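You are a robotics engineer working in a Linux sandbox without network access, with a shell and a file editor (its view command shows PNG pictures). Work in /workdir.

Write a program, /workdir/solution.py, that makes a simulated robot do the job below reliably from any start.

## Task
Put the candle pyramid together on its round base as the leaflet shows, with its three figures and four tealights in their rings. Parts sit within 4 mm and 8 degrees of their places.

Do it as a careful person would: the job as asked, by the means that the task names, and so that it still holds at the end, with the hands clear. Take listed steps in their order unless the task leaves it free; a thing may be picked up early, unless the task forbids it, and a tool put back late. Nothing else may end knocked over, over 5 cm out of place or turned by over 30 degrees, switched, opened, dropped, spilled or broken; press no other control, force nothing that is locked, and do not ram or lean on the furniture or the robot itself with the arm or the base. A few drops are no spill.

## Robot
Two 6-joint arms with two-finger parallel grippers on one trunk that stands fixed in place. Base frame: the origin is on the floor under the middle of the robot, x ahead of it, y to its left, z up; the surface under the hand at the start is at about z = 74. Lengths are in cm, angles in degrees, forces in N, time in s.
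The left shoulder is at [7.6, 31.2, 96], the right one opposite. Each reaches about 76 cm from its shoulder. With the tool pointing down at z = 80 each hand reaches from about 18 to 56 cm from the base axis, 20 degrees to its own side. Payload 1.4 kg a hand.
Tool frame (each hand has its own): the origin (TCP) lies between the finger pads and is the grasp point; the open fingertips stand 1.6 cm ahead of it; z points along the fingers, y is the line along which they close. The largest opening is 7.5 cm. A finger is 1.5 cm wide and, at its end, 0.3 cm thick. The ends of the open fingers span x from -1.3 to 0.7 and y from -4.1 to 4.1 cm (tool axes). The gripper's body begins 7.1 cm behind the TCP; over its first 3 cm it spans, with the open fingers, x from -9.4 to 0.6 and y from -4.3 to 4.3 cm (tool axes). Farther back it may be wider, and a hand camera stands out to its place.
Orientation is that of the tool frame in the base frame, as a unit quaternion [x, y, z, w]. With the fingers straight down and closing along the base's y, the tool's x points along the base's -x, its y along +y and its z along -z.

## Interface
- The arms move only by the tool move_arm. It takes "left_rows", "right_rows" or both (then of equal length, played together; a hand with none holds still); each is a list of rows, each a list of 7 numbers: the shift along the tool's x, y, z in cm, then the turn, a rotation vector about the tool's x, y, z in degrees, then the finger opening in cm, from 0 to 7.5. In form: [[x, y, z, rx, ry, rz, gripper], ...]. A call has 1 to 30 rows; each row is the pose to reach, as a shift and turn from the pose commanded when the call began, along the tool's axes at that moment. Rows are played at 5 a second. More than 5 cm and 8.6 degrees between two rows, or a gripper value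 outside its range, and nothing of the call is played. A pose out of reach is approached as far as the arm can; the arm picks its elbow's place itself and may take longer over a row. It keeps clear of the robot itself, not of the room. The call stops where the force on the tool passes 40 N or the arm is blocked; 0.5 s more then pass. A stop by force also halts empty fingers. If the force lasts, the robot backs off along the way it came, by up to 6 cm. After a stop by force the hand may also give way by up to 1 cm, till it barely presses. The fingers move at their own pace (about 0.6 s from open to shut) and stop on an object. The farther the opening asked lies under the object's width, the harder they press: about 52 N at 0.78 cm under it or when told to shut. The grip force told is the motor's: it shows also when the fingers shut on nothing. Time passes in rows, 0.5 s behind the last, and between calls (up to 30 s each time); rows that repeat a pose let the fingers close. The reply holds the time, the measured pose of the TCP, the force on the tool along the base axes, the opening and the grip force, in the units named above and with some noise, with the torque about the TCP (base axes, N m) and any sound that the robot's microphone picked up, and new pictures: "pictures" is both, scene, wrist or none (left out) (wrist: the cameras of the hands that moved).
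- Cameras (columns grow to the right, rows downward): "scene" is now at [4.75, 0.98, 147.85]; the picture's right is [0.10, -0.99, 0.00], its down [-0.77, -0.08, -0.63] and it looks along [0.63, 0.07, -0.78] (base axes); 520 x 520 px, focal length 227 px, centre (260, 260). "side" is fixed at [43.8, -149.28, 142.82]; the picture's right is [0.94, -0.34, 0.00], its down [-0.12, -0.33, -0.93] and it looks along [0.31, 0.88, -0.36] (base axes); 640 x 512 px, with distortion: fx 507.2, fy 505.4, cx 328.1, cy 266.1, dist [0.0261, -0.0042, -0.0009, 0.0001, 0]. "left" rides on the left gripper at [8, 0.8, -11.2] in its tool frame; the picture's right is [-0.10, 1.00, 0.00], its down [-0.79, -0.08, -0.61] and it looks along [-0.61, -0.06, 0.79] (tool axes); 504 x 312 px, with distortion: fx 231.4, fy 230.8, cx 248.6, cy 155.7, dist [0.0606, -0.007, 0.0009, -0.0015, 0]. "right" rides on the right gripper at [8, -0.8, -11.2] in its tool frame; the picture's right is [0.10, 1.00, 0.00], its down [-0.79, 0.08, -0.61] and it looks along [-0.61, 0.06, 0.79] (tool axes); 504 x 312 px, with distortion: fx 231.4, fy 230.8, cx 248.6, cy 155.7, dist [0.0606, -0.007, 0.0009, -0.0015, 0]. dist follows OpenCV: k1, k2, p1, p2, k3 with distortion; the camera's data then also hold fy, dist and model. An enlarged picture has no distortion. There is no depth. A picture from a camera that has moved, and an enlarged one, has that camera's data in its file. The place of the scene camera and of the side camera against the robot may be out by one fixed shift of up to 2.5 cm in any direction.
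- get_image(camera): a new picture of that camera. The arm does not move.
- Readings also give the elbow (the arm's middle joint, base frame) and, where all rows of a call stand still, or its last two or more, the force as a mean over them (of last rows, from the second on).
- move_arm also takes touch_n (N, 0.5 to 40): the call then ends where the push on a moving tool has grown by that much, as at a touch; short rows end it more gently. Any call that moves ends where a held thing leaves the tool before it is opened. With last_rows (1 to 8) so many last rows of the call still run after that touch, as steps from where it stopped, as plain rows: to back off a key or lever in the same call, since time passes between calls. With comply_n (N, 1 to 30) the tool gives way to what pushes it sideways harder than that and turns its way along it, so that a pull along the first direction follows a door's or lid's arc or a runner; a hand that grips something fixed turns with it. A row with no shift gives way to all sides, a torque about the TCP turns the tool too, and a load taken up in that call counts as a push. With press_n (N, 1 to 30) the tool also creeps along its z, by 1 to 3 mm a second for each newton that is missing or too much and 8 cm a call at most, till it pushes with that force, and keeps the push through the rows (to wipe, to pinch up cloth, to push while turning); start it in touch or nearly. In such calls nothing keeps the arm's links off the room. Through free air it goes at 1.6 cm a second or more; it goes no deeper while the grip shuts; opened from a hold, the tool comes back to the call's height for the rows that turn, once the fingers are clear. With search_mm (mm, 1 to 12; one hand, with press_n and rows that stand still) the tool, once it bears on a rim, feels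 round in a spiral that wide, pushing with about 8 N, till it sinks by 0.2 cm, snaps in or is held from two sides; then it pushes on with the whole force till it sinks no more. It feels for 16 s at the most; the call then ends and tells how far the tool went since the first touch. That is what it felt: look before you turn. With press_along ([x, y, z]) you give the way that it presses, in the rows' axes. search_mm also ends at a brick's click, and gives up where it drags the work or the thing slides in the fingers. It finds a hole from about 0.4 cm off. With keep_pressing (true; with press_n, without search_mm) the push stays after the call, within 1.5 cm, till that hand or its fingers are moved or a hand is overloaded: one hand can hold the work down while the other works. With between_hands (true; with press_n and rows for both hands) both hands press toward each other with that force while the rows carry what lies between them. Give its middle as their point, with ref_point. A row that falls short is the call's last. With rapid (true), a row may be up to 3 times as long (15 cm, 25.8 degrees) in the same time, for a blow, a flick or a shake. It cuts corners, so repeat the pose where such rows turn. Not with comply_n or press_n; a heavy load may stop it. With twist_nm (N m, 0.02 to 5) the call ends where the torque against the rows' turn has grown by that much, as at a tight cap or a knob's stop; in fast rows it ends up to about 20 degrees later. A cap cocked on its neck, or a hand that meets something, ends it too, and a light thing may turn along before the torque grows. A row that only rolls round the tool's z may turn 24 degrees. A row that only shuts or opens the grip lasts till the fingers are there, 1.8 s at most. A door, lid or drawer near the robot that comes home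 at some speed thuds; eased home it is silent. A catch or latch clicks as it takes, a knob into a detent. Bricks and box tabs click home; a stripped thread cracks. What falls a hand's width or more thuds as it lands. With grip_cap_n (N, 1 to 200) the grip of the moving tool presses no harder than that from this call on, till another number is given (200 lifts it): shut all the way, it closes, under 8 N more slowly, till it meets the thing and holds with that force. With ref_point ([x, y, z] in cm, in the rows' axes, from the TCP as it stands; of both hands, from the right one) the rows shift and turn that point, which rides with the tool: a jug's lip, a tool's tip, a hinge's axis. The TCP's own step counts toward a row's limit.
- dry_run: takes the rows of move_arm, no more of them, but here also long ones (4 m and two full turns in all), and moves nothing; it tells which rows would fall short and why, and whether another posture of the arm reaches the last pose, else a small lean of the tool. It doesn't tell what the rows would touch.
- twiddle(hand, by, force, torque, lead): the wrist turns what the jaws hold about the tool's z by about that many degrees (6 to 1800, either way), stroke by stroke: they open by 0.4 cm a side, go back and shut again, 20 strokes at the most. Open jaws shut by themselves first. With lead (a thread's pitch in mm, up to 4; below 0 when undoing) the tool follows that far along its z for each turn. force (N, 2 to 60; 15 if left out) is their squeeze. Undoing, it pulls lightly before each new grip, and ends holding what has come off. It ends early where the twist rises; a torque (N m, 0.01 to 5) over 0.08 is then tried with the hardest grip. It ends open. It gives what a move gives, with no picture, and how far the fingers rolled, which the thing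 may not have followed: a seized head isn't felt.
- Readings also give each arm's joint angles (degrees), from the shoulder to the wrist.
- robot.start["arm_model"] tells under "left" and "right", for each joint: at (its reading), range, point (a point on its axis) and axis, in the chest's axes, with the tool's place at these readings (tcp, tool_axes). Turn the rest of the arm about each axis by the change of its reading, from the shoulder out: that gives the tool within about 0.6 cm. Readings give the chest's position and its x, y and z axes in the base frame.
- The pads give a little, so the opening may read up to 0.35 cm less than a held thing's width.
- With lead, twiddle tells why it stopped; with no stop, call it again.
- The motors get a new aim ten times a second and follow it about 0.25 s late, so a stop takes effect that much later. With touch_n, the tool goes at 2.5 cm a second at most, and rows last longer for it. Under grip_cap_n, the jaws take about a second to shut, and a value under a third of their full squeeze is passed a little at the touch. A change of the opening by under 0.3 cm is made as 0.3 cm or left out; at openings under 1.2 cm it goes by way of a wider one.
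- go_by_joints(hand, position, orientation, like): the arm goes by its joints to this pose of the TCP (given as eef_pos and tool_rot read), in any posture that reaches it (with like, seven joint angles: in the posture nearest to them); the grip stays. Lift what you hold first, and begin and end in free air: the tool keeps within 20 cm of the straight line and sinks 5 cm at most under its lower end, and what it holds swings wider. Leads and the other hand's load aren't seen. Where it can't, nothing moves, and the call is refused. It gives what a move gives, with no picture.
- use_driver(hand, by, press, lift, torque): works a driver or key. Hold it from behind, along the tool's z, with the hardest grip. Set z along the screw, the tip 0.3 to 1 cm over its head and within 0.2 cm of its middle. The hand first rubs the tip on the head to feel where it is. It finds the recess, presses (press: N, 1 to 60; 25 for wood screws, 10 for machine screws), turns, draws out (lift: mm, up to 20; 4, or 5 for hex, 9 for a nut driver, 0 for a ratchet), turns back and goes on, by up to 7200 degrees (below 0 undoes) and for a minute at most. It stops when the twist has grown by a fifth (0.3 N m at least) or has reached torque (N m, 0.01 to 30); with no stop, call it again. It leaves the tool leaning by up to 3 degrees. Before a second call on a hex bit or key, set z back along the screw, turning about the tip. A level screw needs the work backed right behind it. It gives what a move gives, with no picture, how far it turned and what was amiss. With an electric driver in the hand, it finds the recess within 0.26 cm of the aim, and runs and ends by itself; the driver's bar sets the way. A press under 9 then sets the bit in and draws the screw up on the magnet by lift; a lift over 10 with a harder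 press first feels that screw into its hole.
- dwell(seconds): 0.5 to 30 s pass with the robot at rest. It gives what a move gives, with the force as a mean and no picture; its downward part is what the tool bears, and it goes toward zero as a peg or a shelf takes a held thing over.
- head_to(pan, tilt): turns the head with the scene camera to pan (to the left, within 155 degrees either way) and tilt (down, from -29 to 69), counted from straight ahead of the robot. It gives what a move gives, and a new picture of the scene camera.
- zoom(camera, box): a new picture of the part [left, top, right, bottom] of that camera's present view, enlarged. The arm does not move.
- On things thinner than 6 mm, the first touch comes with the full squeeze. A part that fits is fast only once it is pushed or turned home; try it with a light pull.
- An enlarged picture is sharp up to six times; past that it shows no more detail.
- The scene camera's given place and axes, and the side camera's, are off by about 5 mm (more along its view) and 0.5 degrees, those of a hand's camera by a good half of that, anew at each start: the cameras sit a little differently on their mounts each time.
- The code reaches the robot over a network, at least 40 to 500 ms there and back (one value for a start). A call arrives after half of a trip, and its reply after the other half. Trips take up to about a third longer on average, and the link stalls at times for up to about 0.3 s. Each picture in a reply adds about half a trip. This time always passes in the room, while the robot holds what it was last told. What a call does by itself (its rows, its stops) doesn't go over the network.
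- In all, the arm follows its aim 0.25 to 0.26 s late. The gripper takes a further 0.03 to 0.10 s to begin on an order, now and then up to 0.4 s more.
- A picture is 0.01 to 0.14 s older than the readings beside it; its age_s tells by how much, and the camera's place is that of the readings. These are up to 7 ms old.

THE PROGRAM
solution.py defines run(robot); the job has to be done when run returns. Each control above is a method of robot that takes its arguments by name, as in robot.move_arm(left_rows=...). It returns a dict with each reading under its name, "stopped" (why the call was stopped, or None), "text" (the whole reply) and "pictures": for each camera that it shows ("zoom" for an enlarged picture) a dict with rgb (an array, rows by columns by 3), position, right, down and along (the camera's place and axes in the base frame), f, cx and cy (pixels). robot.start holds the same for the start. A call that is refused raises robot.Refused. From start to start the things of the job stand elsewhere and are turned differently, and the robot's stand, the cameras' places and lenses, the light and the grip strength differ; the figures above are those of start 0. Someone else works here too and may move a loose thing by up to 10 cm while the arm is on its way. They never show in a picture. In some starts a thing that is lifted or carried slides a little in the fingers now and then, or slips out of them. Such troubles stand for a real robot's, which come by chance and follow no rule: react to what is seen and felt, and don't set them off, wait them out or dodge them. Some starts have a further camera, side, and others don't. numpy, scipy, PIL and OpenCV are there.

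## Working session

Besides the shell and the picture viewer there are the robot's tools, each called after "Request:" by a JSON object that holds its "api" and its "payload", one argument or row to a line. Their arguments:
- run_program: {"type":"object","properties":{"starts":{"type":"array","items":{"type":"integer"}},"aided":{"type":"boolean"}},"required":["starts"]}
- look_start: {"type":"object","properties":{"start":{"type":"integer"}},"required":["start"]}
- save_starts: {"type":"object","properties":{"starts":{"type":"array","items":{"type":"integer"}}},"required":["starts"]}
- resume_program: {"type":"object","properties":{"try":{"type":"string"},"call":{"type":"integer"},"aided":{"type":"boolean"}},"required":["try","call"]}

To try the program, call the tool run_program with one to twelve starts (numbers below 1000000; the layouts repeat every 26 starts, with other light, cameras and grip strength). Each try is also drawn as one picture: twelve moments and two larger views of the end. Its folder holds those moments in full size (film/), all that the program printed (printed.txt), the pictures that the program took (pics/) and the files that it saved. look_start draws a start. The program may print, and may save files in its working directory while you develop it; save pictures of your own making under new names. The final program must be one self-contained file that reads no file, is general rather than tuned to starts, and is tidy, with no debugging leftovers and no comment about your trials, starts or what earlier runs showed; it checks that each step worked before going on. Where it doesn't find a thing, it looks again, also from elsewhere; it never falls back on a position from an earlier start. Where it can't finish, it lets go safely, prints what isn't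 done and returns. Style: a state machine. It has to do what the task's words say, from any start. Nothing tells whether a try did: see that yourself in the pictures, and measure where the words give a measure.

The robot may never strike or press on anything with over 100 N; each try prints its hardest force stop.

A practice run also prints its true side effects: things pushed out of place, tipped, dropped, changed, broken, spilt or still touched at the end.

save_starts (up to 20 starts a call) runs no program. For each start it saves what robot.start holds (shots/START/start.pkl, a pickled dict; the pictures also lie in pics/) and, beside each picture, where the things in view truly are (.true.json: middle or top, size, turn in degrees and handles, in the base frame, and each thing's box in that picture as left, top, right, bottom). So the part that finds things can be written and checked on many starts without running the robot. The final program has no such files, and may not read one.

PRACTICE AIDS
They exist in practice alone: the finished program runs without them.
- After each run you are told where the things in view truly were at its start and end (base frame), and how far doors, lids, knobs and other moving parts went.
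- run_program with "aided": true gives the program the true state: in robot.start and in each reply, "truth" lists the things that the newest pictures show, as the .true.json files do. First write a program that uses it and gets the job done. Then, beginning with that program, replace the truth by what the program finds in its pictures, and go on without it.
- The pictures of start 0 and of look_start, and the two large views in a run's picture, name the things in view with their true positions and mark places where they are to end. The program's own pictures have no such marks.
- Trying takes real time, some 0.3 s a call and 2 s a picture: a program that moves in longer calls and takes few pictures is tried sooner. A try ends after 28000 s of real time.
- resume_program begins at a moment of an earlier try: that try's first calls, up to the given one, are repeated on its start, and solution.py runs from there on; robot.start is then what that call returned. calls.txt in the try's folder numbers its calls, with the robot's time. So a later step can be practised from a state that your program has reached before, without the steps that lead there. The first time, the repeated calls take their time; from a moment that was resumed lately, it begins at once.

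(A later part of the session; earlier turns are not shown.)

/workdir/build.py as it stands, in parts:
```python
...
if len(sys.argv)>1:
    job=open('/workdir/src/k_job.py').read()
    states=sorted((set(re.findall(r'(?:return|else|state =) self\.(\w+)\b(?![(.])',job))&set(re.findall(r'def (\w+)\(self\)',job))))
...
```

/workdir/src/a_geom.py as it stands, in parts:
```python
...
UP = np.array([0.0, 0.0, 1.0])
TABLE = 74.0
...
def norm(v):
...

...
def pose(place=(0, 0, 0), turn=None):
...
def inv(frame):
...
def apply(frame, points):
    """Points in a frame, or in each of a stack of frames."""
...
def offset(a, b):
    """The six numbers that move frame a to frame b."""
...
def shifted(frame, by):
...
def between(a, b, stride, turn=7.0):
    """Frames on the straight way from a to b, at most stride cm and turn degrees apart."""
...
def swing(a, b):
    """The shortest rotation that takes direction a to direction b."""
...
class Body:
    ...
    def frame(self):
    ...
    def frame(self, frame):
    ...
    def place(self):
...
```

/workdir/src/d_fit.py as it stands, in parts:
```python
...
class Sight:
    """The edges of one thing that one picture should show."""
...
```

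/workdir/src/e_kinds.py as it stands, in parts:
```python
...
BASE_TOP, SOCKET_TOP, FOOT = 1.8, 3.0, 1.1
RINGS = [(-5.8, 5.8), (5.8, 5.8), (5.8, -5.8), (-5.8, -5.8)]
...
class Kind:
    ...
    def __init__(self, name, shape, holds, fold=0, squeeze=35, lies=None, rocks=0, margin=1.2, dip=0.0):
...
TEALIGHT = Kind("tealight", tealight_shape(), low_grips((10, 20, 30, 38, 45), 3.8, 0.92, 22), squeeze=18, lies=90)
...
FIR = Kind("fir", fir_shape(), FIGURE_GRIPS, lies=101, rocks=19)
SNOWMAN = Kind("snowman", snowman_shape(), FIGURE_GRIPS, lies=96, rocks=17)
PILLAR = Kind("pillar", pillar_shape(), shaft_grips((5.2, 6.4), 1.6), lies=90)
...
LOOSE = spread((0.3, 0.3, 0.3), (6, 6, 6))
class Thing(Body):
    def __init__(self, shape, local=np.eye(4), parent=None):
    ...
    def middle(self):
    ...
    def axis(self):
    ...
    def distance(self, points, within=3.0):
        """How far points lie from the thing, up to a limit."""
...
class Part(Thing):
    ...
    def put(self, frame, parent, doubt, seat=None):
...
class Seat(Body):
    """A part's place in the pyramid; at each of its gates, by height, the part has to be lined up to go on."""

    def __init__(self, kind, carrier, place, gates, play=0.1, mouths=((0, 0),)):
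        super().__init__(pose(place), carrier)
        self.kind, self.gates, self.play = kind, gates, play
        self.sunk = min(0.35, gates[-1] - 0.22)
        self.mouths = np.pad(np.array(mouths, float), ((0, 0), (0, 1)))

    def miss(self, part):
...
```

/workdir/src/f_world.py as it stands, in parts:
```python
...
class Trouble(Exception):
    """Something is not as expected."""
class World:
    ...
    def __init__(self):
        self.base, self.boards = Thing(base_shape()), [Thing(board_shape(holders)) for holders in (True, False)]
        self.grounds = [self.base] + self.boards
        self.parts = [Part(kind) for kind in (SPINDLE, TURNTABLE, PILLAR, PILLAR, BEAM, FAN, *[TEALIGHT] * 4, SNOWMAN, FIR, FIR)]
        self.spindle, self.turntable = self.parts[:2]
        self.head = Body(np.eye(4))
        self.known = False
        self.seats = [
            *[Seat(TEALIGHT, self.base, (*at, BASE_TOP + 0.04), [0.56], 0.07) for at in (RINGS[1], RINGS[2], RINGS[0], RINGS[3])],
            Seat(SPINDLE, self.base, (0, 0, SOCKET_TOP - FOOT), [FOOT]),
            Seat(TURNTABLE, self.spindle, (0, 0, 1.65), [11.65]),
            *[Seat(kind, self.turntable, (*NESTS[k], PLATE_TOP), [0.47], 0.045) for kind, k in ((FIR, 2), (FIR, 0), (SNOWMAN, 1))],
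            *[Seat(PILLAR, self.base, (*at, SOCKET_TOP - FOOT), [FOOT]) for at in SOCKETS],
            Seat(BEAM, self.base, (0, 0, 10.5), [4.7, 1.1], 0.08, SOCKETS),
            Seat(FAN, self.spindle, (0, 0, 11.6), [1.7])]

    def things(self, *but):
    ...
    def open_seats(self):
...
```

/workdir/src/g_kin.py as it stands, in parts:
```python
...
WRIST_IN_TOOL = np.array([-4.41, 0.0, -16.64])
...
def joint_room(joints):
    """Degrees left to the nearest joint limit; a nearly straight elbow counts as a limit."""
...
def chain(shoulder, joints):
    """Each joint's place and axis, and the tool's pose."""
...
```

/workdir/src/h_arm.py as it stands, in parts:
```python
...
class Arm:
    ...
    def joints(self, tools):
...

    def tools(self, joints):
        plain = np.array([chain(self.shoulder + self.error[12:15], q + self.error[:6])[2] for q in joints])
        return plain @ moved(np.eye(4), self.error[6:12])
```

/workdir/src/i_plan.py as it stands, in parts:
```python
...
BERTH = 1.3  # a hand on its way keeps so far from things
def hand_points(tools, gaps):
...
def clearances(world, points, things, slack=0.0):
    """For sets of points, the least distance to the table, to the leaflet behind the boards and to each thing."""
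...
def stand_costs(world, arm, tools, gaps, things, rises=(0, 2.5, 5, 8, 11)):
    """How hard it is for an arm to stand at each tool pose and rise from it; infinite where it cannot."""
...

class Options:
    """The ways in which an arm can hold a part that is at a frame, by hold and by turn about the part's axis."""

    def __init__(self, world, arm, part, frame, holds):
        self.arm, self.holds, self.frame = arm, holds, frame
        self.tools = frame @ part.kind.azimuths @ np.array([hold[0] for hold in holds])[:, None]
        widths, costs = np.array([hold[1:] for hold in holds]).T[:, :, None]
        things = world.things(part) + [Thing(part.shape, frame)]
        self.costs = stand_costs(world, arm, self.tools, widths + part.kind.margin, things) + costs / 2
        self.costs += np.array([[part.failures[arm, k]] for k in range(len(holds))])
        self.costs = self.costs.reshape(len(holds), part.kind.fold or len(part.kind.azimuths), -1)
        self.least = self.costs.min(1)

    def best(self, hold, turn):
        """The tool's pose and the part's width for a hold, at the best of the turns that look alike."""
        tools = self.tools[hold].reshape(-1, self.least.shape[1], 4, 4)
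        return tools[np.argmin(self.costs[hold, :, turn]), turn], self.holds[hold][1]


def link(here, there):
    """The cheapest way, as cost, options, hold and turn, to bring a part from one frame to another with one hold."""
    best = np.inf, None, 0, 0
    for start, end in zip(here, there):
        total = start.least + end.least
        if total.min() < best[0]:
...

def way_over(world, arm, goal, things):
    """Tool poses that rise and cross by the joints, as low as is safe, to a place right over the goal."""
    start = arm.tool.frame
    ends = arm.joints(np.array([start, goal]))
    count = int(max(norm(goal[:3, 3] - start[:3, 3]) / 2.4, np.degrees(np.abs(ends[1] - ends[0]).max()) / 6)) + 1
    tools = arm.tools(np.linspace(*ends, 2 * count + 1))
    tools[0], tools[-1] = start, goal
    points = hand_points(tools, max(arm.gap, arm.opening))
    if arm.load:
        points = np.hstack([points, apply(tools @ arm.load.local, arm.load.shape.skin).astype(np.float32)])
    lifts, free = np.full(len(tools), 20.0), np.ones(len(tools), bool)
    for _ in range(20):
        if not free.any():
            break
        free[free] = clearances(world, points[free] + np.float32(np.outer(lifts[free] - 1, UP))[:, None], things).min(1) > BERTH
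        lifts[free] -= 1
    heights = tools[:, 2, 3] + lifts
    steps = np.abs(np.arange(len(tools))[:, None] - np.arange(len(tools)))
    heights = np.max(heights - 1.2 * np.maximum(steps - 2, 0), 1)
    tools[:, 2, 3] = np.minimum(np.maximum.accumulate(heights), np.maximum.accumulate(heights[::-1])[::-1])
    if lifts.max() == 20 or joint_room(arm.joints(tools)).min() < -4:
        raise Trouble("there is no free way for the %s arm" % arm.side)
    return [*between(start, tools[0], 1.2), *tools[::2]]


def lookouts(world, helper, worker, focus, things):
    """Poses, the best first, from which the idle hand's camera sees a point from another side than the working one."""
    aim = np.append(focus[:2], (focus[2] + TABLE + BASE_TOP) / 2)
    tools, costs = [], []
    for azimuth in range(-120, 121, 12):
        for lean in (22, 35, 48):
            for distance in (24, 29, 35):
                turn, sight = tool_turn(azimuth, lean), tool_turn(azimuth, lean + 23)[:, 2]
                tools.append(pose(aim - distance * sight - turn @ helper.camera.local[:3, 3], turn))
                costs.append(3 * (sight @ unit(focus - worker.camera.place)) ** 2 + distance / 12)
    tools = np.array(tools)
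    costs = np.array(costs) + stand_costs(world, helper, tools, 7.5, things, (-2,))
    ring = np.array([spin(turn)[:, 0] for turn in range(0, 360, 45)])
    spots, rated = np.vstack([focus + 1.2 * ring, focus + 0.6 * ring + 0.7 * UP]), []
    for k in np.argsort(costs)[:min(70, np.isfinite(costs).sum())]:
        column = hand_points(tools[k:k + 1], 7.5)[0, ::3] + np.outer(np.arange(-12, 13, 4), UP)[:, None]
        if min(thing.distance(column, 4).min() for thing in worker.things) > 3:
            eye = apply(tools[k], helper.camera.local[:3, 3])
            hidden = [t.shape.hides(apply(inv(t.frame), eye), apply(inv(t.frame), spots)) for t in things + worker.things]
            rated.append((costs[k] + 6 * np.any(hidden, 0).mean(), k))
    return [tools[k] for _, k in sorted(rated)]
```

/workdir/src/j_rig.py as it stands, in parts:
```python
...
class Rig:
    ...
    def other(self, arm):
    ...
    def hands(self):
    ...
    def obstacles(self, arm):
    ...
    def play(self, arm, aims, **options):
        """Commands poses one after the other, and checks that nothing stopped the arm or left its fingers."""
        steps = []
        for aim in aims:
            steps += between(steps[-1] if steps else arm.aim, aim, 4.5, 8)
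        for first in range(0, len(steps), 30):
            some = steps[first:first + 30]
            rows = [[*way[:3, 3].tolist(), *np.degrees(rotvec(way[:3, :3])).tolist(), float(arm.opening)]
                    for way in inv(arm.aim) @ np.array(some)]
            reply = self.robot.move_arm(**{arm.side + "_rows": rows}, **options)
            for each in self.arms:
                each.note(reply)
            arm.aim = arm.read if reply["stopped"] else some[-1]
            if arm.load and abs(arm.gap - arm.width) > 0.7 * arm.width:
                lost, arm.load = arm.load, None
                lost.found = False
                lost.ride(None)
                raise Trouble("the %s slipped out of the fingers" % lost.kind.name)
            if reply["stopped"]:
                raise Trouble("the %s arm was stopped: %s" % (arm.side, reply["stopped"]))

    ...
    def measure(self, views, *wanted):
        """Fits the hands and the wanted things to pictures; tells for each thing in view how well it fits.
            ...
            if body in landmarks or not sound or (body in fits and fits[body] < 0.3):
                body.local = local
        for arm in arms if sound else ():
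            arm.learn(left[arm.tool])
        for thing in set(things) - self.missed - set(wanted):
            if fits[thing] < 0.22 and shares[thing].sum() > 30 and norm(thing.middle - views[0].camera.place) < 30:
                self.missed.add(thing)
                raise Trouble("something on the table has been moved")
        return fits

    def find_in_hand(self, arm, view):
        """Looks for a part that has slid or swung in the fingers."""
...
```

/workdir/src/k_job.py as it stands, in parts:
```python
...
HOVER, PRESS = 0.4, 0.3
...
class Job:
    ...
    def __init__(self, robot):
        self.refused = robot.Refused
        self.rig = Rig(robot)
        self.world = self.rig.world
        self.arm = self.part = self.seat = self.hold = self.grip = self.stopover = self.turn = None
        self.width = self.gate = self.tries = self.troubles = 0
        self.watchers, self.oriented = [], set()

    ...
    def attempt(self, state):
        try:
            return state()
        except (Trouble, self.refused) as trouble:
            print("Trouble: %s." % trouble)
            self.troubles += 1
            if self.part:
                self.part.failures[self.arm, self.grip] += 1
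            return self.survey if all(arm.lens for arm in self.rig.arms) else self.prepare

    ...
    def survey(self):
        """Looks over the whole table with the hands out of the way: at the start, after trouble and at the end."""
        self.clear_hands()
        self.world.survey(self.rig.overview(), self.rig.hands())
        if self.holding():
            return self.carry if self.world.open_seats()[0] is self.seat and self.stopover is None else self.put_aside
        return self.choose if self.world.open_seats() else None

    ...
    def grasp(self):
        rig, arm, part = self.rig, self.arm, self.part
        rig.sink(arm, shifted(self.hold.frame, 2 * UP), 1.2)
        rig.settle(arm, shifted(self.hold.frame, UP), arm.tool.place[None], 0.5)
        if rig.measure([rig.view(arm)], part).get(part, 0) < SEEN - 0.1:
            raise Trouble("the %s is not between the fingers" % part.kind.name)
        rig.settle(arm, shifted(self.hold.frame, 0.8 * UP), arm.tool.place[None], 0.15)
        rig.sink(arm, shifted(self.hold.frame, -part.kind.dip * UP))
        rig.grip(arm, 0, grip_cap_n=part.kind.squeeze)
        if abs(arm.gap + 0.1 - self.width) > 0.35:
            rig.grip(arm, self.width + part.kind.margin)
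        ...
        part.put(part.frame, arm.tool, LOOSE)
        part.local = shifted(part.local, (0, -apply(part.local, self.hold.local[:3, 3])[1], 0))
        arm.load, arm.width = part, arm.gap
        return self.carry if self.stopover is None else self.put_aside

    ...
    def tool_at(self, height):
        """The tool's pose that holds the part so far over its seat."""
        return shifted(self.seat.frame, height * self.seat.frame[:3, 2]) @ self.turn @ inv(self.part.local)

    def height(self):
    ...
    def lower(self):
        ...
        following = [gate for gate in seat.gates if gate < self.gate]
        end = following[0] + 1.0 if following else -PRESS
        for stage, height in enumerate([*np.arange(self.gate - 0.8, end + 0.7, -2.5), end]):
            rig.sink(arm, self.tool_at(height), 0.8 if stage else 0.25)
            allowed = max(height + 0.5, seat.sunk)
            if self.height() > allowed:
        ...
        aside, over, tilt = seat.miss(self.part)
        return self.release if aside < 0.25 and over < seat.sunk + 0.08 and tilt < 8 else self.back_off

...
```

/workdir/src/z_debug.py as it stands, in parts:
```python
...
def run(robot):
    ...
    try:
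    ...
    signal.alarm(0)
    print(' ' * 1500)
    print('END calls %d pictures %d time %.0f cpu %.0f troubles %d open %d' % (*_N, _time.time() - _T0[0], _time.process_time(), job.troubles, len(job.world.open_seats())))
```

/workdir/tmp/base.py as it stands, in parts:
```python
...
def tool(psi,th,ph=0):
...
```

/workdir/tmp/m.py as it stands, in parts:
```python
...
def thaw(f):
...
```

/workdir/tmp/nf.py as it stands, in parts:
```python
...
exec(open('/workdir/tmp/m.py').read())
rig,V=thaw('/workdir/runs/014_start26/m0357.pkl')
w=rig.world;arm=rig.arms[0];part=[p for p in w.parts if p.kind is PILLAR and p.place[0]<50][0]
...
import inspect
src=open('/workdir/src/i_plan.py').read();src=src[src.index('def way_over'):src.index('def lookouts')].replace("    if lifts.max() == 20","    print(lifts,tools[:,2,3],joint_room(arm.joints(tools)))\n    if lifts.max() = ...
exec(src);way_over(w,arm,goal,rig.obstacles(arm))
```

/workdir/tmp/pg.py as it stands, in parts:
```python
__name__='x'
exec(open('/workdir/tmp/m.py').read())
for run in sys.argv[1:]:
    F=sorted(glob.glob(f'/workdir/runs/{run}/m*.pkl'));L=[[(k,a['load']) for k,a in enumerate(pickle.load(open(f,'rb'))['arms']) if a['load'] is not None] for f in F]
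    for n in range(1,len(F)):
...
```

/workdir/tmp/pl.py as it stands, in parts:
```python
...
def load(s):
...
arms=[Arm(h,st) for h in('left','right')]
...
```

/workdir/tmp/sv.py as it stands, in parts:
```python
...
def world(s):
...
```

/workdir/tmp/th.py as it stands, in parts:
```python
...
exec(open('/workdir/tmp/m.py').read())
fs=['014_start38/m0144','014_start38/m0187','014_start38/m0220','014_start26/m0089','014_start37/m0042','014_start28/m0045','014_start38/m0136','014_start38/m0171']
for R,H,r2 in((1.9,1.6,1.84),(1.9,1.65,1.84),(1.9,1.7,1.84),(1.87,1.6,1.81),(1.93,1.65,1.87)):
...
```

```bash
cd /workdir && cat > tmp/ed.py <<'E'
def sub(f,a,b,n=1):
    s=open(f).read();assert s.count(a)>=1,(f,a);open(f,'w').write(s.replace(a,b) if n==0 else s.replace(a,b,n))
d,e,f,h,i,j,k=['/workdir/src/'+x for x in('d_fit.py','e_kinds.py','f_world.py','h_arm.py','i_plan.py','j_rig.py','k_job.py')]
E
python - <<'E'
exec(open('/workdir/tmp/ed.py').read())
# nothing but the part between the fingers
sub(i,'''        self.costs += np.array([[part.failures[arm, k]] for k in range(len(holds))])
''','''        beside = [thing for thing in world.things(part, *world.grounds) if thing.distance(things[-1].middle[None])[0] > 0.3]
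        able = np.isfinite(self.costs)
        between_fingers = clearances(world, hand_points(self.tools[able], 0), beside)[:, 2:].min(1, initial=1) < 0.1
        self.costs[able] += np.where(between_fingers, np.inf, 0)
        self.costs += np.array([[part.failures[arm, k]] for k in range(len(holds))])
''')
s=open(i).read()
a,b=s.index('def way_over'),s.index('def lookouts')
s=s[:a]+'''def safe_heights(world, arm, tools, things):
    """The least heights, rising once and sinking once, at which a hand and its load pass all things along a way."""
    points = hand_points(tools, max(arm.gap, arm.opening))
    if arm.load:
        points = np.hstack([points, apply(tools @ arm.load.local, arm.load.shape.skin).astype(np.float32)])
    lifts, free = np.full(len(tools), 22.0), np.ones(len(tools), bool)
    for _ in range(22):
        if not free.any():
            break
        free[free] = clearances(world, points[free] + np.float32(np.outer(lifts[free] - 1, UP))[:, None], things).min(1) > BERTH
        lifts[free] -= 1
    steps = np.abs(np.arange(len(tools))[:, None] - np.arange(len(tools)))
    heights = np.max(tools[:, 2, 3] + np.where(lifts < 22, lifts, 99) - 1.2 * np.maximum(steps - 2, 0), 1)
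    return np.minimum(np.maximum.accumulate(heights), np.maximum.accumulate(heights[::-1])[::-1])


def way_over(world, arm, goal, things):
    """Tool poses that rise and cross to a place right over the goal; where the reach is short, they bow toward the robot."""
    start, ways = arm.tool.frame, []
    ends = arm.joints(np.array([start, goal]))
    for bow in (0, 7, 14):
        count = int(max((norm(goal[:3, 3] - start[:3, 3]) + 1.2 * bow) / 2.4, np.degrees(np.abs(ends[1] - ends[0]).max()) / 6)) + 1
        tools = arm.tools(np.linspace(*ends, 2 * count + 1))
        tools[0], tools[-1] = start, goal
        tools[:, 0, 3] -= bow * np.sqrt(np.abs(np.sin(np.linspace(0, np.pi, len(tools)))))
        tools[:, 2, 3] = safe_heights(world, arm, tools, things)
        ways.append((joint_room(arm.joints(tools)).min() - bow / 10, tools))
        if ways[-1][0] > 0:
            break
    room, tools = max(ways, key=lambda way: way[0])
    if room < -5:
        raise Trouble("there is no free way for the %s arm" % arm.side)
    return [*between(start, tools[0], 1.2), *tools[::2]]


'''+s[b:]
s=s.replace("np.sqrt(np.abs(np.sin(np.linspace(0, np.pi, len(tools)))))","np.sin(np.linspace(0, np.pi, len(tools)))")
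open(i,'w').write(s)
sub(i,'''    costs = np.array(costs) + stand_costs(world, helper, tools, 7.5, things, (-2,))
''','''    costs = np.array(costs) + stand_costs(world, helper, tools, 7.5, things, (-2,))
    busy = worker.links(worker.tool.frame)
    costs[helper.sign * (apply(tools, WRIST_IN_TOOL[None])[:, 0, 1] - busy[-1, 1]) < 13] = np.inf
''')
sub(i,'''        if min(thing.distance(column, 4).min() for thing in worker.things) > 3:
''','''        apart = cdist(helper.links(tools[k]), busy).min() > 18 and cdist(column.reshape(-1, 3), busy).min() > 7
        if apart and min(thing.distance(column, 4).min() for thing in worker.things) > 3:
''')
sub(h,'''    def tools(self, joints):''','''    def links(self, tool):
        """Points along the arm from its elbow to its wrist."""
        places = chain(self.shoulder + self.error[12:15], self.joints(tool))[0]
        return np.vstack([np.linspace(places[2], places[3], 6), places[4]])

    def tools(self, joints):''')
# falling short
sub(j,'''            arm.aim = arm.read if reply["stopped"] else some[-1]
''','''            short = ("out of reach" in reply["text"]) * norm((offset(some[-1], arm.read) - arm.lag) * (1, 1, 1, 20, 20, 20))
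            arm.aim = arm.read if reply["stopped"] or short > 1 else some[-1]
''')
sub(j,'''            if reply["stopped"]:
                raise Trouble("the %s arm was stopped: %s" % (arm.side, reply["stopped"]))''','''            if reply["stopped"] or short > 3:
                raise Trouble("the %s arm was stopped: %s" % (arm.side, reply["stopped"] or "out of reach"))''')
sub(j,'''        return fits

''','''        return {thing: fits[thing] for thing in things if shares[thing].sum() > 25 or thing not in world.grounds}

''')
E
cat src/a_geom.py | sed -n 1,141p
```

```text
"""Puts the candle pyramid together with two arms.

Every part is known by its shape. The head camera finds the parts, and the hand cameras measure them
again close up, since the arms are soft and do not stand where their readings say. A state machine
takes the steps in the leaflet's order and checks each one. Lengths are in cm.
"""
from collections import Counter

import cv2
import numpy as np
from scipy.linalg import block_diag
from scipy.spatial import ConvexHull
from scipy.spatial.distance import cdist
from scipy.spatial.transform import Rotation

UP = np.array([0.0, 0.0, 1.0])
TABLE = 74.0


# ---------------------------------------------------------------- geometry

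def norm(v):
    return float(np.linalg.norm(v))


def unit(v):
    return np.asarray(v, float) / (np.linalg.norm(v, axis=-1, keepdims=True) + 1e-12)


def rot(vector):
    return cv2.Rodrigues(np.array(vector, float))[0]


def rotvec(matrix):
    return Rotation.from_matrix(matrix).as_rotvec()


def spin(degrees):
    return rot(UP * np.radians(degrees))


def pitch(degrees):
    return rot([0, np.radians(degrees), 0])


def pose(place=(0, 0, 0), turn=None):
    frame = np.eye(4)
    frame[:3, 3] = place
    if turn is not None:
        frame[:3, :3] = turn
    return frame


def inv(frame):
    return np.linalg.inv(frame)


def apply(frame, points):
    """Points in a frame, or in each of a stack of frames."""
    points = np.asarray(points, float)
    place = frame[..., :3, 3] if points.ndim == 1 else frame[..., None, :3, 3]
    return points @ np.swapaxes(frame[..., :3, :3], -1, -2) + place


def moved(frame, six):
    """The frame shifted, and turned about its origin, along the world's axes."""
    return pose(frame[:3, 3] + six[:3], rot(six[3:]) @ frame[:3, :3])


def offset(a, b):
    """The six numbers that move frame a to frame b."""
    return np.r_[b[:3, 3] - a[:3, 3], rotvec(b[:3, :3] @ a[:3, :3].T)]


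def shifted(frame, by):
    frame = frame.copy()
    frame[..., :3, 3] += by
    return frame


def between(a, b, stride, turn=7.0):
    """Frames on the straight way from a to b, at most stride cm and turn degrees apart."""
    six = offset(a, b)
    count = int(max(norm(six[:3]) / stride, np.degrees(norm(six[3:])) / turn)) + 1
    return [moved(a, six * (k + 1) / count) for k in range(count)]


def swing(a, b):
    """The shortest rotation that takes direction a to direction b."""
    a, b = unit(a), unit(b)
    return rot(unit(np.cross(a, b)) * np.arctan2(norm(np.cross(a, b)), a @ b))


def angle(a, b=UP):
    return float(np.degrees(np.arccos(np.clip(unit(a) @ unit(b), -1, 1))))


def heading(v):
    return float(np.degrees(np.arctan2(v[1], v[0])))


def wrap(degrees, period=360.0):
    return (degrees + period / 2) % period - period / 2


def tool_turn(azimuth, lean):
    """Fingers leaning forward from straight down, closing along a level line."""
    return spin(azimuth) @ pitch(-lean) @ np.diag([-1.0, 1.0, -1.0])


def spread(shifts, turns, axes=np.eye(3), lever=(0, 0, 0)):
    """A pose's covariance, from deviations (cm, degrees) along axes about a pivot that lies lever behind it."""
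    root = block_diag(axes * shifts, axes * np.radians(turns))
    root[:3] += np.cross(root[3:].T, lever).T
    return root @ root.T


class Body:
    """A pose that is known only roughly, and that may ride on another body."""

    def __init__(self, local, parent=None):
        self.local, self.parent = local, parent

    @property
    def frame(self):
        return self.local if self.parent is None else self.parent.frame @ self.local

    @frame.setter
    def frame(self, frame):
        self.local = frame if self.parent is None else inv(self.parent.frame) @ frame

    @property
    def place(self):
        return self.frame[:3, 3]

    def ride(self, parent):
        frame, self.parent = self.frame, parent
        self.frame = frame

    def follows(self, body):
        return self is body or (self.parent is not None and self.parent.follows(body))
```

```bash
cd /workdir && python - <<'E'
exec(open('/workdir/tmp/ed.py').read())
sub(i,'''    steps = np.abs(np.arange(len(tools))[:, None] - np.arange(len(tools)))
    heights = np.max(tools[:, 2, 3] + np.where(lifts < 22, lifts, 99) - 1.2''','''    midway = cdist(tools[:, :2, 3], tools[[0, -1], :2, 3]).min(1) > 8
    lifts = np.maximum(lifts, midway * (TABLE + 7.5 - points[..., 2].min(1)))
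    steps = np.abs(np.arange(len(tools))[:, None] - np.arange(len(tools)))
    heights = np.max(tools[:, 2, 3] + np.where(lifts < 22, lifts, 99) - 1.2''')
sub(e,'''    def __init__(self, kind, carrier, place, gates, play=0.1, mouths=((0, 0),)):
        super().__init__(pose(place), carrier)
        self.kind, self.gates, self.play = kind, gates, play
        self.sunk = min(0.35, gates[-1] - 0.22)
        self.mouths = np.pad(np.array(mouths, float), ((0, 0), (0, 1)))
''','''    def __init__(self, kind, carrier, place, gates, play=0.1, mouths=((0, 0),), ring=False):
        super().__init__(pose(place), carrier)
        self.kind, self.gates, self.play, self.ring = kind, gates, play, ring
        self.mouths = np.pad(np.array(mouths, float), ((0, 0), (0, 1)))

    def sunk(self, fingertips):
        """The height from which a part may be let go; fingertips that are low on it come to rest on a ring."""
        gate = self.gates[-1]
        return np.clip(gate - fingertips + 0.12, gate - 0.22, gate - 0.05) if self.ring else 0.35
''')
sub(f,"[0.56], 0.07)","[0.56], 0.07, ring=True)")
sub(f,'''            *[Seat(TEALIGHT, self.base, (*at, BASE_TOP + 0.04), [0.56], 0.07, ring=True) for at in (RINGS[1], RINGS[2], RINGS[0], RINGS[3])],''',
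'''            *[Seat(TEALIGHT, self.base, (*RINGS[k], BASE_TOP + 0.04), [0.56], 0.07, ring=True) for k in (1, 2, 0, 3)],''')
sub(f,'''[0.47], 0.045) for kind, k in ((FIR, 2), (FIR, 0), (SNOWMAN, 1))],''','''[0.47], 0.045, ring=True)
              for kind, k in ((FIR, 2), (FIR, 0), (SNOWMAN, 1))],''')
sub(k,'''        end = following[0] + 1.0 if following else -PRESS
''','''        end = following[0] + 1.0 if following else -PRESS
        sunk = seat.sunk(hand_points(inv(self.part.local)[None], arm.gap)[..., 2].min())
''')
sub(k,"allowed = max(height + 0.5, seat.sunk)","allowed = max(height + 0.5, sunk)")
sub(k,"over < seat.sunk + 0.08 and","over < sunk + 0.08 and")
sub(k,'''        return shifted(self.seat.frame, height * self.seat.frame[:3, 2]) @ self.turn @ inv(self.part.local)
''','''        seat = self.seat.frame
        return pose(apply(seat, height * UP), swing(seat[:3, 2], UP) @ seat[:3, :3]) @ self.turn @ inv(self.part.local)
''')
sub(k,"self.width = self.gate = self.tries = self.troubles = 0","self.width = self.gate = self.tries = self.setbacks = self.troubles = 0")
sub(k,'''            self.troubles += 1
            if self.part:''','''            self.troubles += 1
            self.setbacks += 1
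            if self.part:''')
sub(k,'''            return self.carry if self.world.open_seats()[0] is self.seat and self.stopover is None else self.put_aside
''','''            go_on = self.world.open_seats()[0] is self.seat and self.stopover is None and self.setbacks < 3
            return self.carry if go_on else self.put_aside
''')
sub(k,"arm.load, arm.width = part, arm.gap\n","arm.load, arm.width, self.setbacks = part, arm.gap, 0\n")
E
export OMP_NUM_THREADS=1; cat > tmp/t2.py <<'E'
__name__='x'
exec(open('/workdir/tmp/m.py').read())
rig,V=thaw('/workdir/runs/014_start38/m0524.pkl');a=rig.arms[1];print(rig.measure(V,rig.world.base,a.load).get(rig.world.base))
rig,V=thaw('/workdir/runs/014_start26/m0357.pkl')
w=rig.world;arm=rig.arms[0];part=[p for p in w.parts if p.kind is PILLAR and p.place[0]<50][0]
arm.tool.local=shifted(arm.tool.frame,-UP);part.put(part.frame,arm.tool,LOOSE);arm.load=part;arm.gap=1.58;arm.opening=0
seat=w.open_seats()[0]
o=Options(w,arm,part,seat.frame,[(inv(part.local),1.6,0)]);goal=shifted(o.best(0,0)[0],2.6*UP)
t0=time.time();W=np.array(way_over(w,arm,goal,rig.obstacles(arm)));print(W[:,:3,3].round(1).tolist(),joint_room(arm.joints(W)).round(),time.time()-t0)
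for run in('014_start28','014_start38','014_start26','014_start37'):
  for f in sorted(glob.glob(f'/workdir/runs/{run}/m*.pkl')):
    d=pickle.load(open(f,'rb'));L=[k for k,a in enumerate(d['arms']) if a['load'] is not None]
    if L and len(d['views'])==1 and d['views'][0]['arm']!=L[0]:
        rig,V=thaw(f);w=rig.world;a=rig.arms[L[0]];hp=rig.other(a);seat=w.open_seats()[0];old=hp.tool.frame
        S=lookouts(w,hp,a,apply(seat.frame,(0,0,seat.gates[0])),w.things(a.load))
        print(run[-2:],f[-8:-4],a.load.kind.name[:4],len(S),S and '%.0f'%norm(S[0][:3,3]-old[:3,3]),end=' | ')
E
timeout 500 python tmp/t2.py
```

```text
0.35726625564798475
[[48.2, 22.8, 82.8], [48.2, 22.8, 83.9], [48.2, 22.8, 85.0], [48.2, 22.8, 85.0], [47.6, 21.3, 85.0], [47.0, 19.7, 85.0], [46.4, 18.0, 85.7], [45.9, 16.3, 88.1], [45.6, 14.6, 88.1], [45.6, 12.8, 88.1], [45.7, 11.0, 88.7], [46.1, 9.1, 91.1], [46.7, 7.3, 92.4], [47.5, 5.5, 92.4], [48.5, 3.6, 92.4], [49.5, 1.8, 90.6], [50.6, -0.0, 88.2], [51.7, -1.8, 87.0]] [29. 30. 30. 30. 30. 29. 30. 31. 32. 33. 34. 31. 27. 24. 20. 18. 15. 10.] 0.7231845855712891
28 0034 teal 12 1 | 28 0060 teal 13 1 | 28 0094 teal 14 1 | 28 0125 teal 19 1 | 28 0159 spin 15 1 | 28 0191 turn 10 1 | 28 0227 fir 0 [] | 38 0031 teal 8 1 | 38 0130 teal 8 1 | 38 0161 teal 10 1 | 38 0202 teal 15 1 | 38 0234 teal 17 1 | 38 0262 spin 15 1 | 38 0296 turn 6 1 | 38 0335 fir 30 1 | 38 0397 fir 31 1 | 38 0430 fir 21 1 | 38 0474 snow 9 1 | 38 0534 pill 13 1 | 38 0562 pill 12 1 | 38 0599 cros 9 1 | 38 0637 fan  14 1 | 38 0667 fan  13 1 | 38 0704 fan  13 1 | 26 0031 teal 8 1 | 26 0078 teal 12 1 | 26 0104 teal 15 1 | 26 0134 teal 17 1 | 26 0162 spin 13 1 | 26 0195 turn 8 1 | 26 0234 fir 35 1 | 26 0273 fir 23 1 | 26 0320 snow 7 1 | 37 0031 teal 10 1 | 37 0058 teal 9 1 | 37 0091 teal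 16 1 | 37 0127 teal 17 1 | 37 0153 spin 14 1 | 37 0186 turn 3 1 | 37 0221 fir 29 1 | 37 0258 fir 24 1 | 37 0293 snow 8 1 | 
```

```bash
cd /workdir && export OMP_NUM_THREADS=1; ls tmp/w*.pkl; timeout 280 python tmp/pl.py 26 28 30 37 38
```

```text
tmp/w26.pkl
tmp/w28.pkl
tmp/w29.pkl
tmp/w30.pkl
tmp/w31.pkl
tmp/w32.pkl
tmp/w33.pkl
tmp/w34.pkl
tmp/w35.pkl
tmp/w36.pkl
tmp/w37.pkl
tmp/w38.pkl
655
26 y0=6 |tea 1 l-45/30>-23|tea 1 r22/30>30|tea 1 r15/30>45|tea 1 r-45/20>37|spi 1 l-8/35>-30|tur 1 l-8/45>-8|fir 2 r53/56>75|fir 2 l75/50>-53|sno 2 l8/39>-0|pil 2 l-8/35>-30|pil 2 l-8/25>-23|cro 7 l-90/0>-90|fan 1 r-11/38>45 t=25
28 y0=12 |tea 1 l-45/20>-15|tea 1 l-53/30>-22|tea 1 l-37/30>-15|tea 1 l-30/47>-30|spi 1 l0/35>-22|tur 1 l-7/45>-7|fir 2 l22/50>53|fir 2 l82/39>-112|sno 2 l-75/39>0|pil 2 l0/25>-22|pil 2 l0/25>-15|cro 6 l-90/0>-90|fan 1 r8/45>53 t=19
30 y0=-5 |tea 1 r-0/30>30|tea 1 r7/20>23|tea 1 r8/20>38|tea 1 r14/35>23|spi 1 l-24/35>-37|tur 1 l-9/45>-7|fir 2 r60/45>83|fir 2 l15/50>-82|sno 2 r53/39>0|pil 2 r44/35>23|pil 2 l-24/25>-30|cro inf|fan 1 r-7/30>38 t=19
37 y0=-0 |tea 2 r0/38>37|tea 1 r8/30>22|tea 1 r15/20>45|tea 1 r23/20>30|spi 1 l-10/35>-38|tur 1 l15/45>-68|fir 2 r53/45>82|fir 2 l-22/50>-53|sno 2 l-7/39>-0|pil 2 l-18/35>-30|pil 2 l-18/25>-30|cro 7 l-93/0>-90|fan 1 r-7/30>37 t=26
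38 y0=-4 |tea 2 r7/38>33|tea 1 r-0/30>18|tea 1 r7/20>33|tea 1 r-75/20>26|spi 1 l-8/34>-34|tur 1 l-8/45>-4|fir 6 l89/-30>18|fir 3 l-37/56>-42|sno 2 l-23/39>3|pil 2 r44/35>18|pil 2 l-23/25>-27|cro inf|fan 1 r8/30>26 t=24
```

```bash
cd /workdir && python - <<'E'
exec(open('/workdir/tmp/ed.py').read())
s=open(i).read()
a,b=s.index('class Options'),s.index('    def best(self')
s=s[:a]+'''class Options:
    """The ways in which an arm can hold a part that is at a frame, by hold and by turn about the part's axis.

    Nothing else may come between the fingers, and over the base the arm should leave room for the other one.
    """

    def __init__(self, world, arm, part, frame, holds):
        self.arm, self.holds = arm, holds
        self.tools = frame @ part.kind.azimuths @ np.array([hold[0] for hold in holds])[:, None]
        widths, costs = np.array([hold[1:] for hold in holds]).T[:, :, None]
        things = world.things(part) + [Thing(part.shape, frame)]
        costs = stand_costs(world, arm, self.tools, widths + part.kind.margin, things) + costs / 2
        costs += np.array([[part.failures[arm, k]] for k in range(len(holds))])
        skin, able = apply(frame, part.shape.skin), np.isfinite(costs)
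        beside = [thing for thing in world.things(part, *world.grounds) if thing.distance(skin).min() > 0.25]
        straddling = clearances(world, hand_points(self.tools[able], 0), beside)[:, 2:].min(1, initial=1) < 0.1
        costs[able] += np.where(straddling, np.inf, 0)
        if norm(frame[:2, 3] - world.base.place[:2]) < 9:
            across = arm.sign * (frame[1, 3] - apply(self.tools, WRIST_IN_TOOL)[..., 1])
            costs += np.interp(across, (3, 6), (0, 14))
        self.costs = costs.reshape(len(holds), part.kind.fold or len(part.kind.azimuths), -1)
        self.least = self.costs.min(1)

'''+s[b:]
s=s.replace("apply(tools, WRIST_IN_TOOL[None])[:, 0, 1]","apply(tools, WRIST_IN_TOOL)[:, 1]")
open(i,'w').write(s)
E
grep -n "\.frame\b" src/k_job.py | grep -i option; export OMP_NUM_THREADS=1; (timeout 280 python tmp/pl.py 28 30 38 29 > tmp/pl1.txt &) ; cat > tmp/t2.py <<'E'
__name__='x'
exec(open('/workdir/tmp/m.py').read())
# weights and supports of grounds in all looks with a load
for run in('014_start38','014_start26'):
  for f in sorted(glob.glob(f'/workdir/runs/{run}/m*.pkl')):
    d=pickle.load(open(f,'rb'));L=[k for k,a in enumerate(d['arms']) if a['load'] is not None]
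    if L and len(d['views'])==1 and d['views'][0]['arm']==L[0]:
        rig,V=thaw(f);w=rig.world;a=rig.arms[L[0]];c=w.open_seats()[0].parent
        ft=rig.measure(V,c,a.load);s=Sight(V[0],c,w.things()+rig.hands(),400)
        print(f[-8:-4],a.load.kind.name[:4],'%.2f w%.0f s%.2f'%(ft.get(c,-1),s.weight.sum(),s.share),end=' | ')
E
timeout 250 python tmp/t2.py; sleep 45; cat tmp/pl1.txt
```

```text
95:        self.part, self.arm, self.grip, self.hold = part, options.arm, grip, Body(inv(part.frame) @ tool, part)
183:        options = Options(self.world, arm, part, seat.frame, self.as_held())
187:        self.turn = inv(seat.frame) @ options.best(0, 0)[0] @ part.local
0028 teal 0.86 w256 s0.54 | 0114 teal 0.76 w177 s0.66 | 0127 teal 0.88 w249 s0.52 | 0158 teal 0.72 w209 s0.44 | 0199 teal 0.85 w168 s0.44 | 0231 teal 0.73 w141 s0.52 | 0259 spin 0.85 w126 s0.26 | 0293 turn 0.87 w58 s0.18 | 0332 fir -1.00 w0 s0.00 | 0379 fir 0.79 w166 s0.71 | 0394 fir 0.76 w38 s0.06 | 0427 fir 0.90 w184 s0.70 | 0471 snow 0.89 w180 s0.68 | 0524 pill 0.36 w41 s0.05 | 0531 pill 0.74 w86 s0.23 | 0559 pill 0.73 w86 s0.27 | 0596 cros 0.68 w109 s0.39 | 0634 fan  0.89 w31 s0.14 | 0664 fan  -1.00 w0 s0.00 | 0701 fan  -1.00 w0 s0.00 | 0028 teal 0.82 w230 s0.48 | 0075 teal 0.59 w217 s0.46 | 0101 teal 0.65 w191 s0.40 | 0131 teal 0.64 w161 s0.59 | 0159 spin 0.78 w166 s0.34 | 0192 turn 0.90 w60 s0.18 | 0231 fir -1.00 w0 s0.00 | 0270 fir 0.87 w189 s0.71 | 0317 snow 0.89 w177 s0.67 | 0420 pill 0.74 w127 s0.47 | 655
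28 y0=12 |tea 1 l-45/20>-15|tea 1 l-53/30>-22|tea 1 l-37/30>-15|tea 1 l-30/47>-30|spi 1 l0/35>-22|tur 1 l-7/45>-7|fir 11 l15/39>S|fir 2 l82/39>-112|sno 2 l-75/39>0|pil 2 l0/25>-22|pil 2 l0/25>-15|cro 5 l-90/0>-90|fan 1 r8/45>53 t=33
30 y0=-5 |tea 1 r-0/30>30|tea 1 r7/20>23|tea 1 r8/20>38|tea 1 r14/35>23|spi 1 l-24/35>-37|tur 1 l-9/45>-7|fir 2 r60/45>83|fir 2 l15/50>-82|sno 2 r53/39>0|pil 2 r44/35>23|pil 2 l-24/25>-30|cro 5 l-91/0>-90|fan 1 r-7/30>38 t=17
```

```bash
cd /workdir && sed -i 's/if shares\[thing\].sum() > 25 or thing not in world.grounds/if shares[thing].sum() > 60 or thing not in world.grounds/' src/j_rig.py && sed -i "s/print(' ' \* 1500)/print(' ' * 1200)/" src/z_debug.py && sleep 20; cat tmp/pl1.txt; python build.py 13 8 1700
```

```text
655
28 y0=12 |tea 1 l-45/20>-15|tea 1 l-53/30>-22|tea 1 l-37/30>-15|tea 1 l-30/47>-30|spi 1 l0/35>-22|tur 1 l-7/45>-7|fir 11 l15/39>S|fir 2 l82/39>-112|sno 2 l-75/39>0|pil 2 l0/25>-22|pil 2 l0/25>-15|cro 5 l-90/0>-90|fan 1 r8/45>53 t=33
30 y0=-5 |tea 1 r-0/30>30|tea 1 r7/20>23|tea 1 r8/20>38|tea 1 r14/35>23|spi 1 l-24/35>-37|tur 1 l-9/45>-7|fir 2 r60/45>83|fir 2 l15/50>-82|sno 2 r53/39>0|pil 2 r44/35>23|pil 2 l-24/25>-30|cro 5 l-91/0>-90|fan 1 r-7/30>38 t=17
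38 y0=-4 |tea 2 r7/38>33|tea 1 r-0/30>18|tea 1 r7/20>33|tea 1 r-75/20>26|spi 1 l-8/34>-34|tur 1 l-8/45>-4|fir 11 l-75/39>S|fir 4 l89/-36>-34|sno 2 l-23/39>3|pil 2 r44/35>18|pil 2 l-23/25>-27|cro 11 l-91/11>-87|fan 1 r8/30>26 t=30
1922 lines
```

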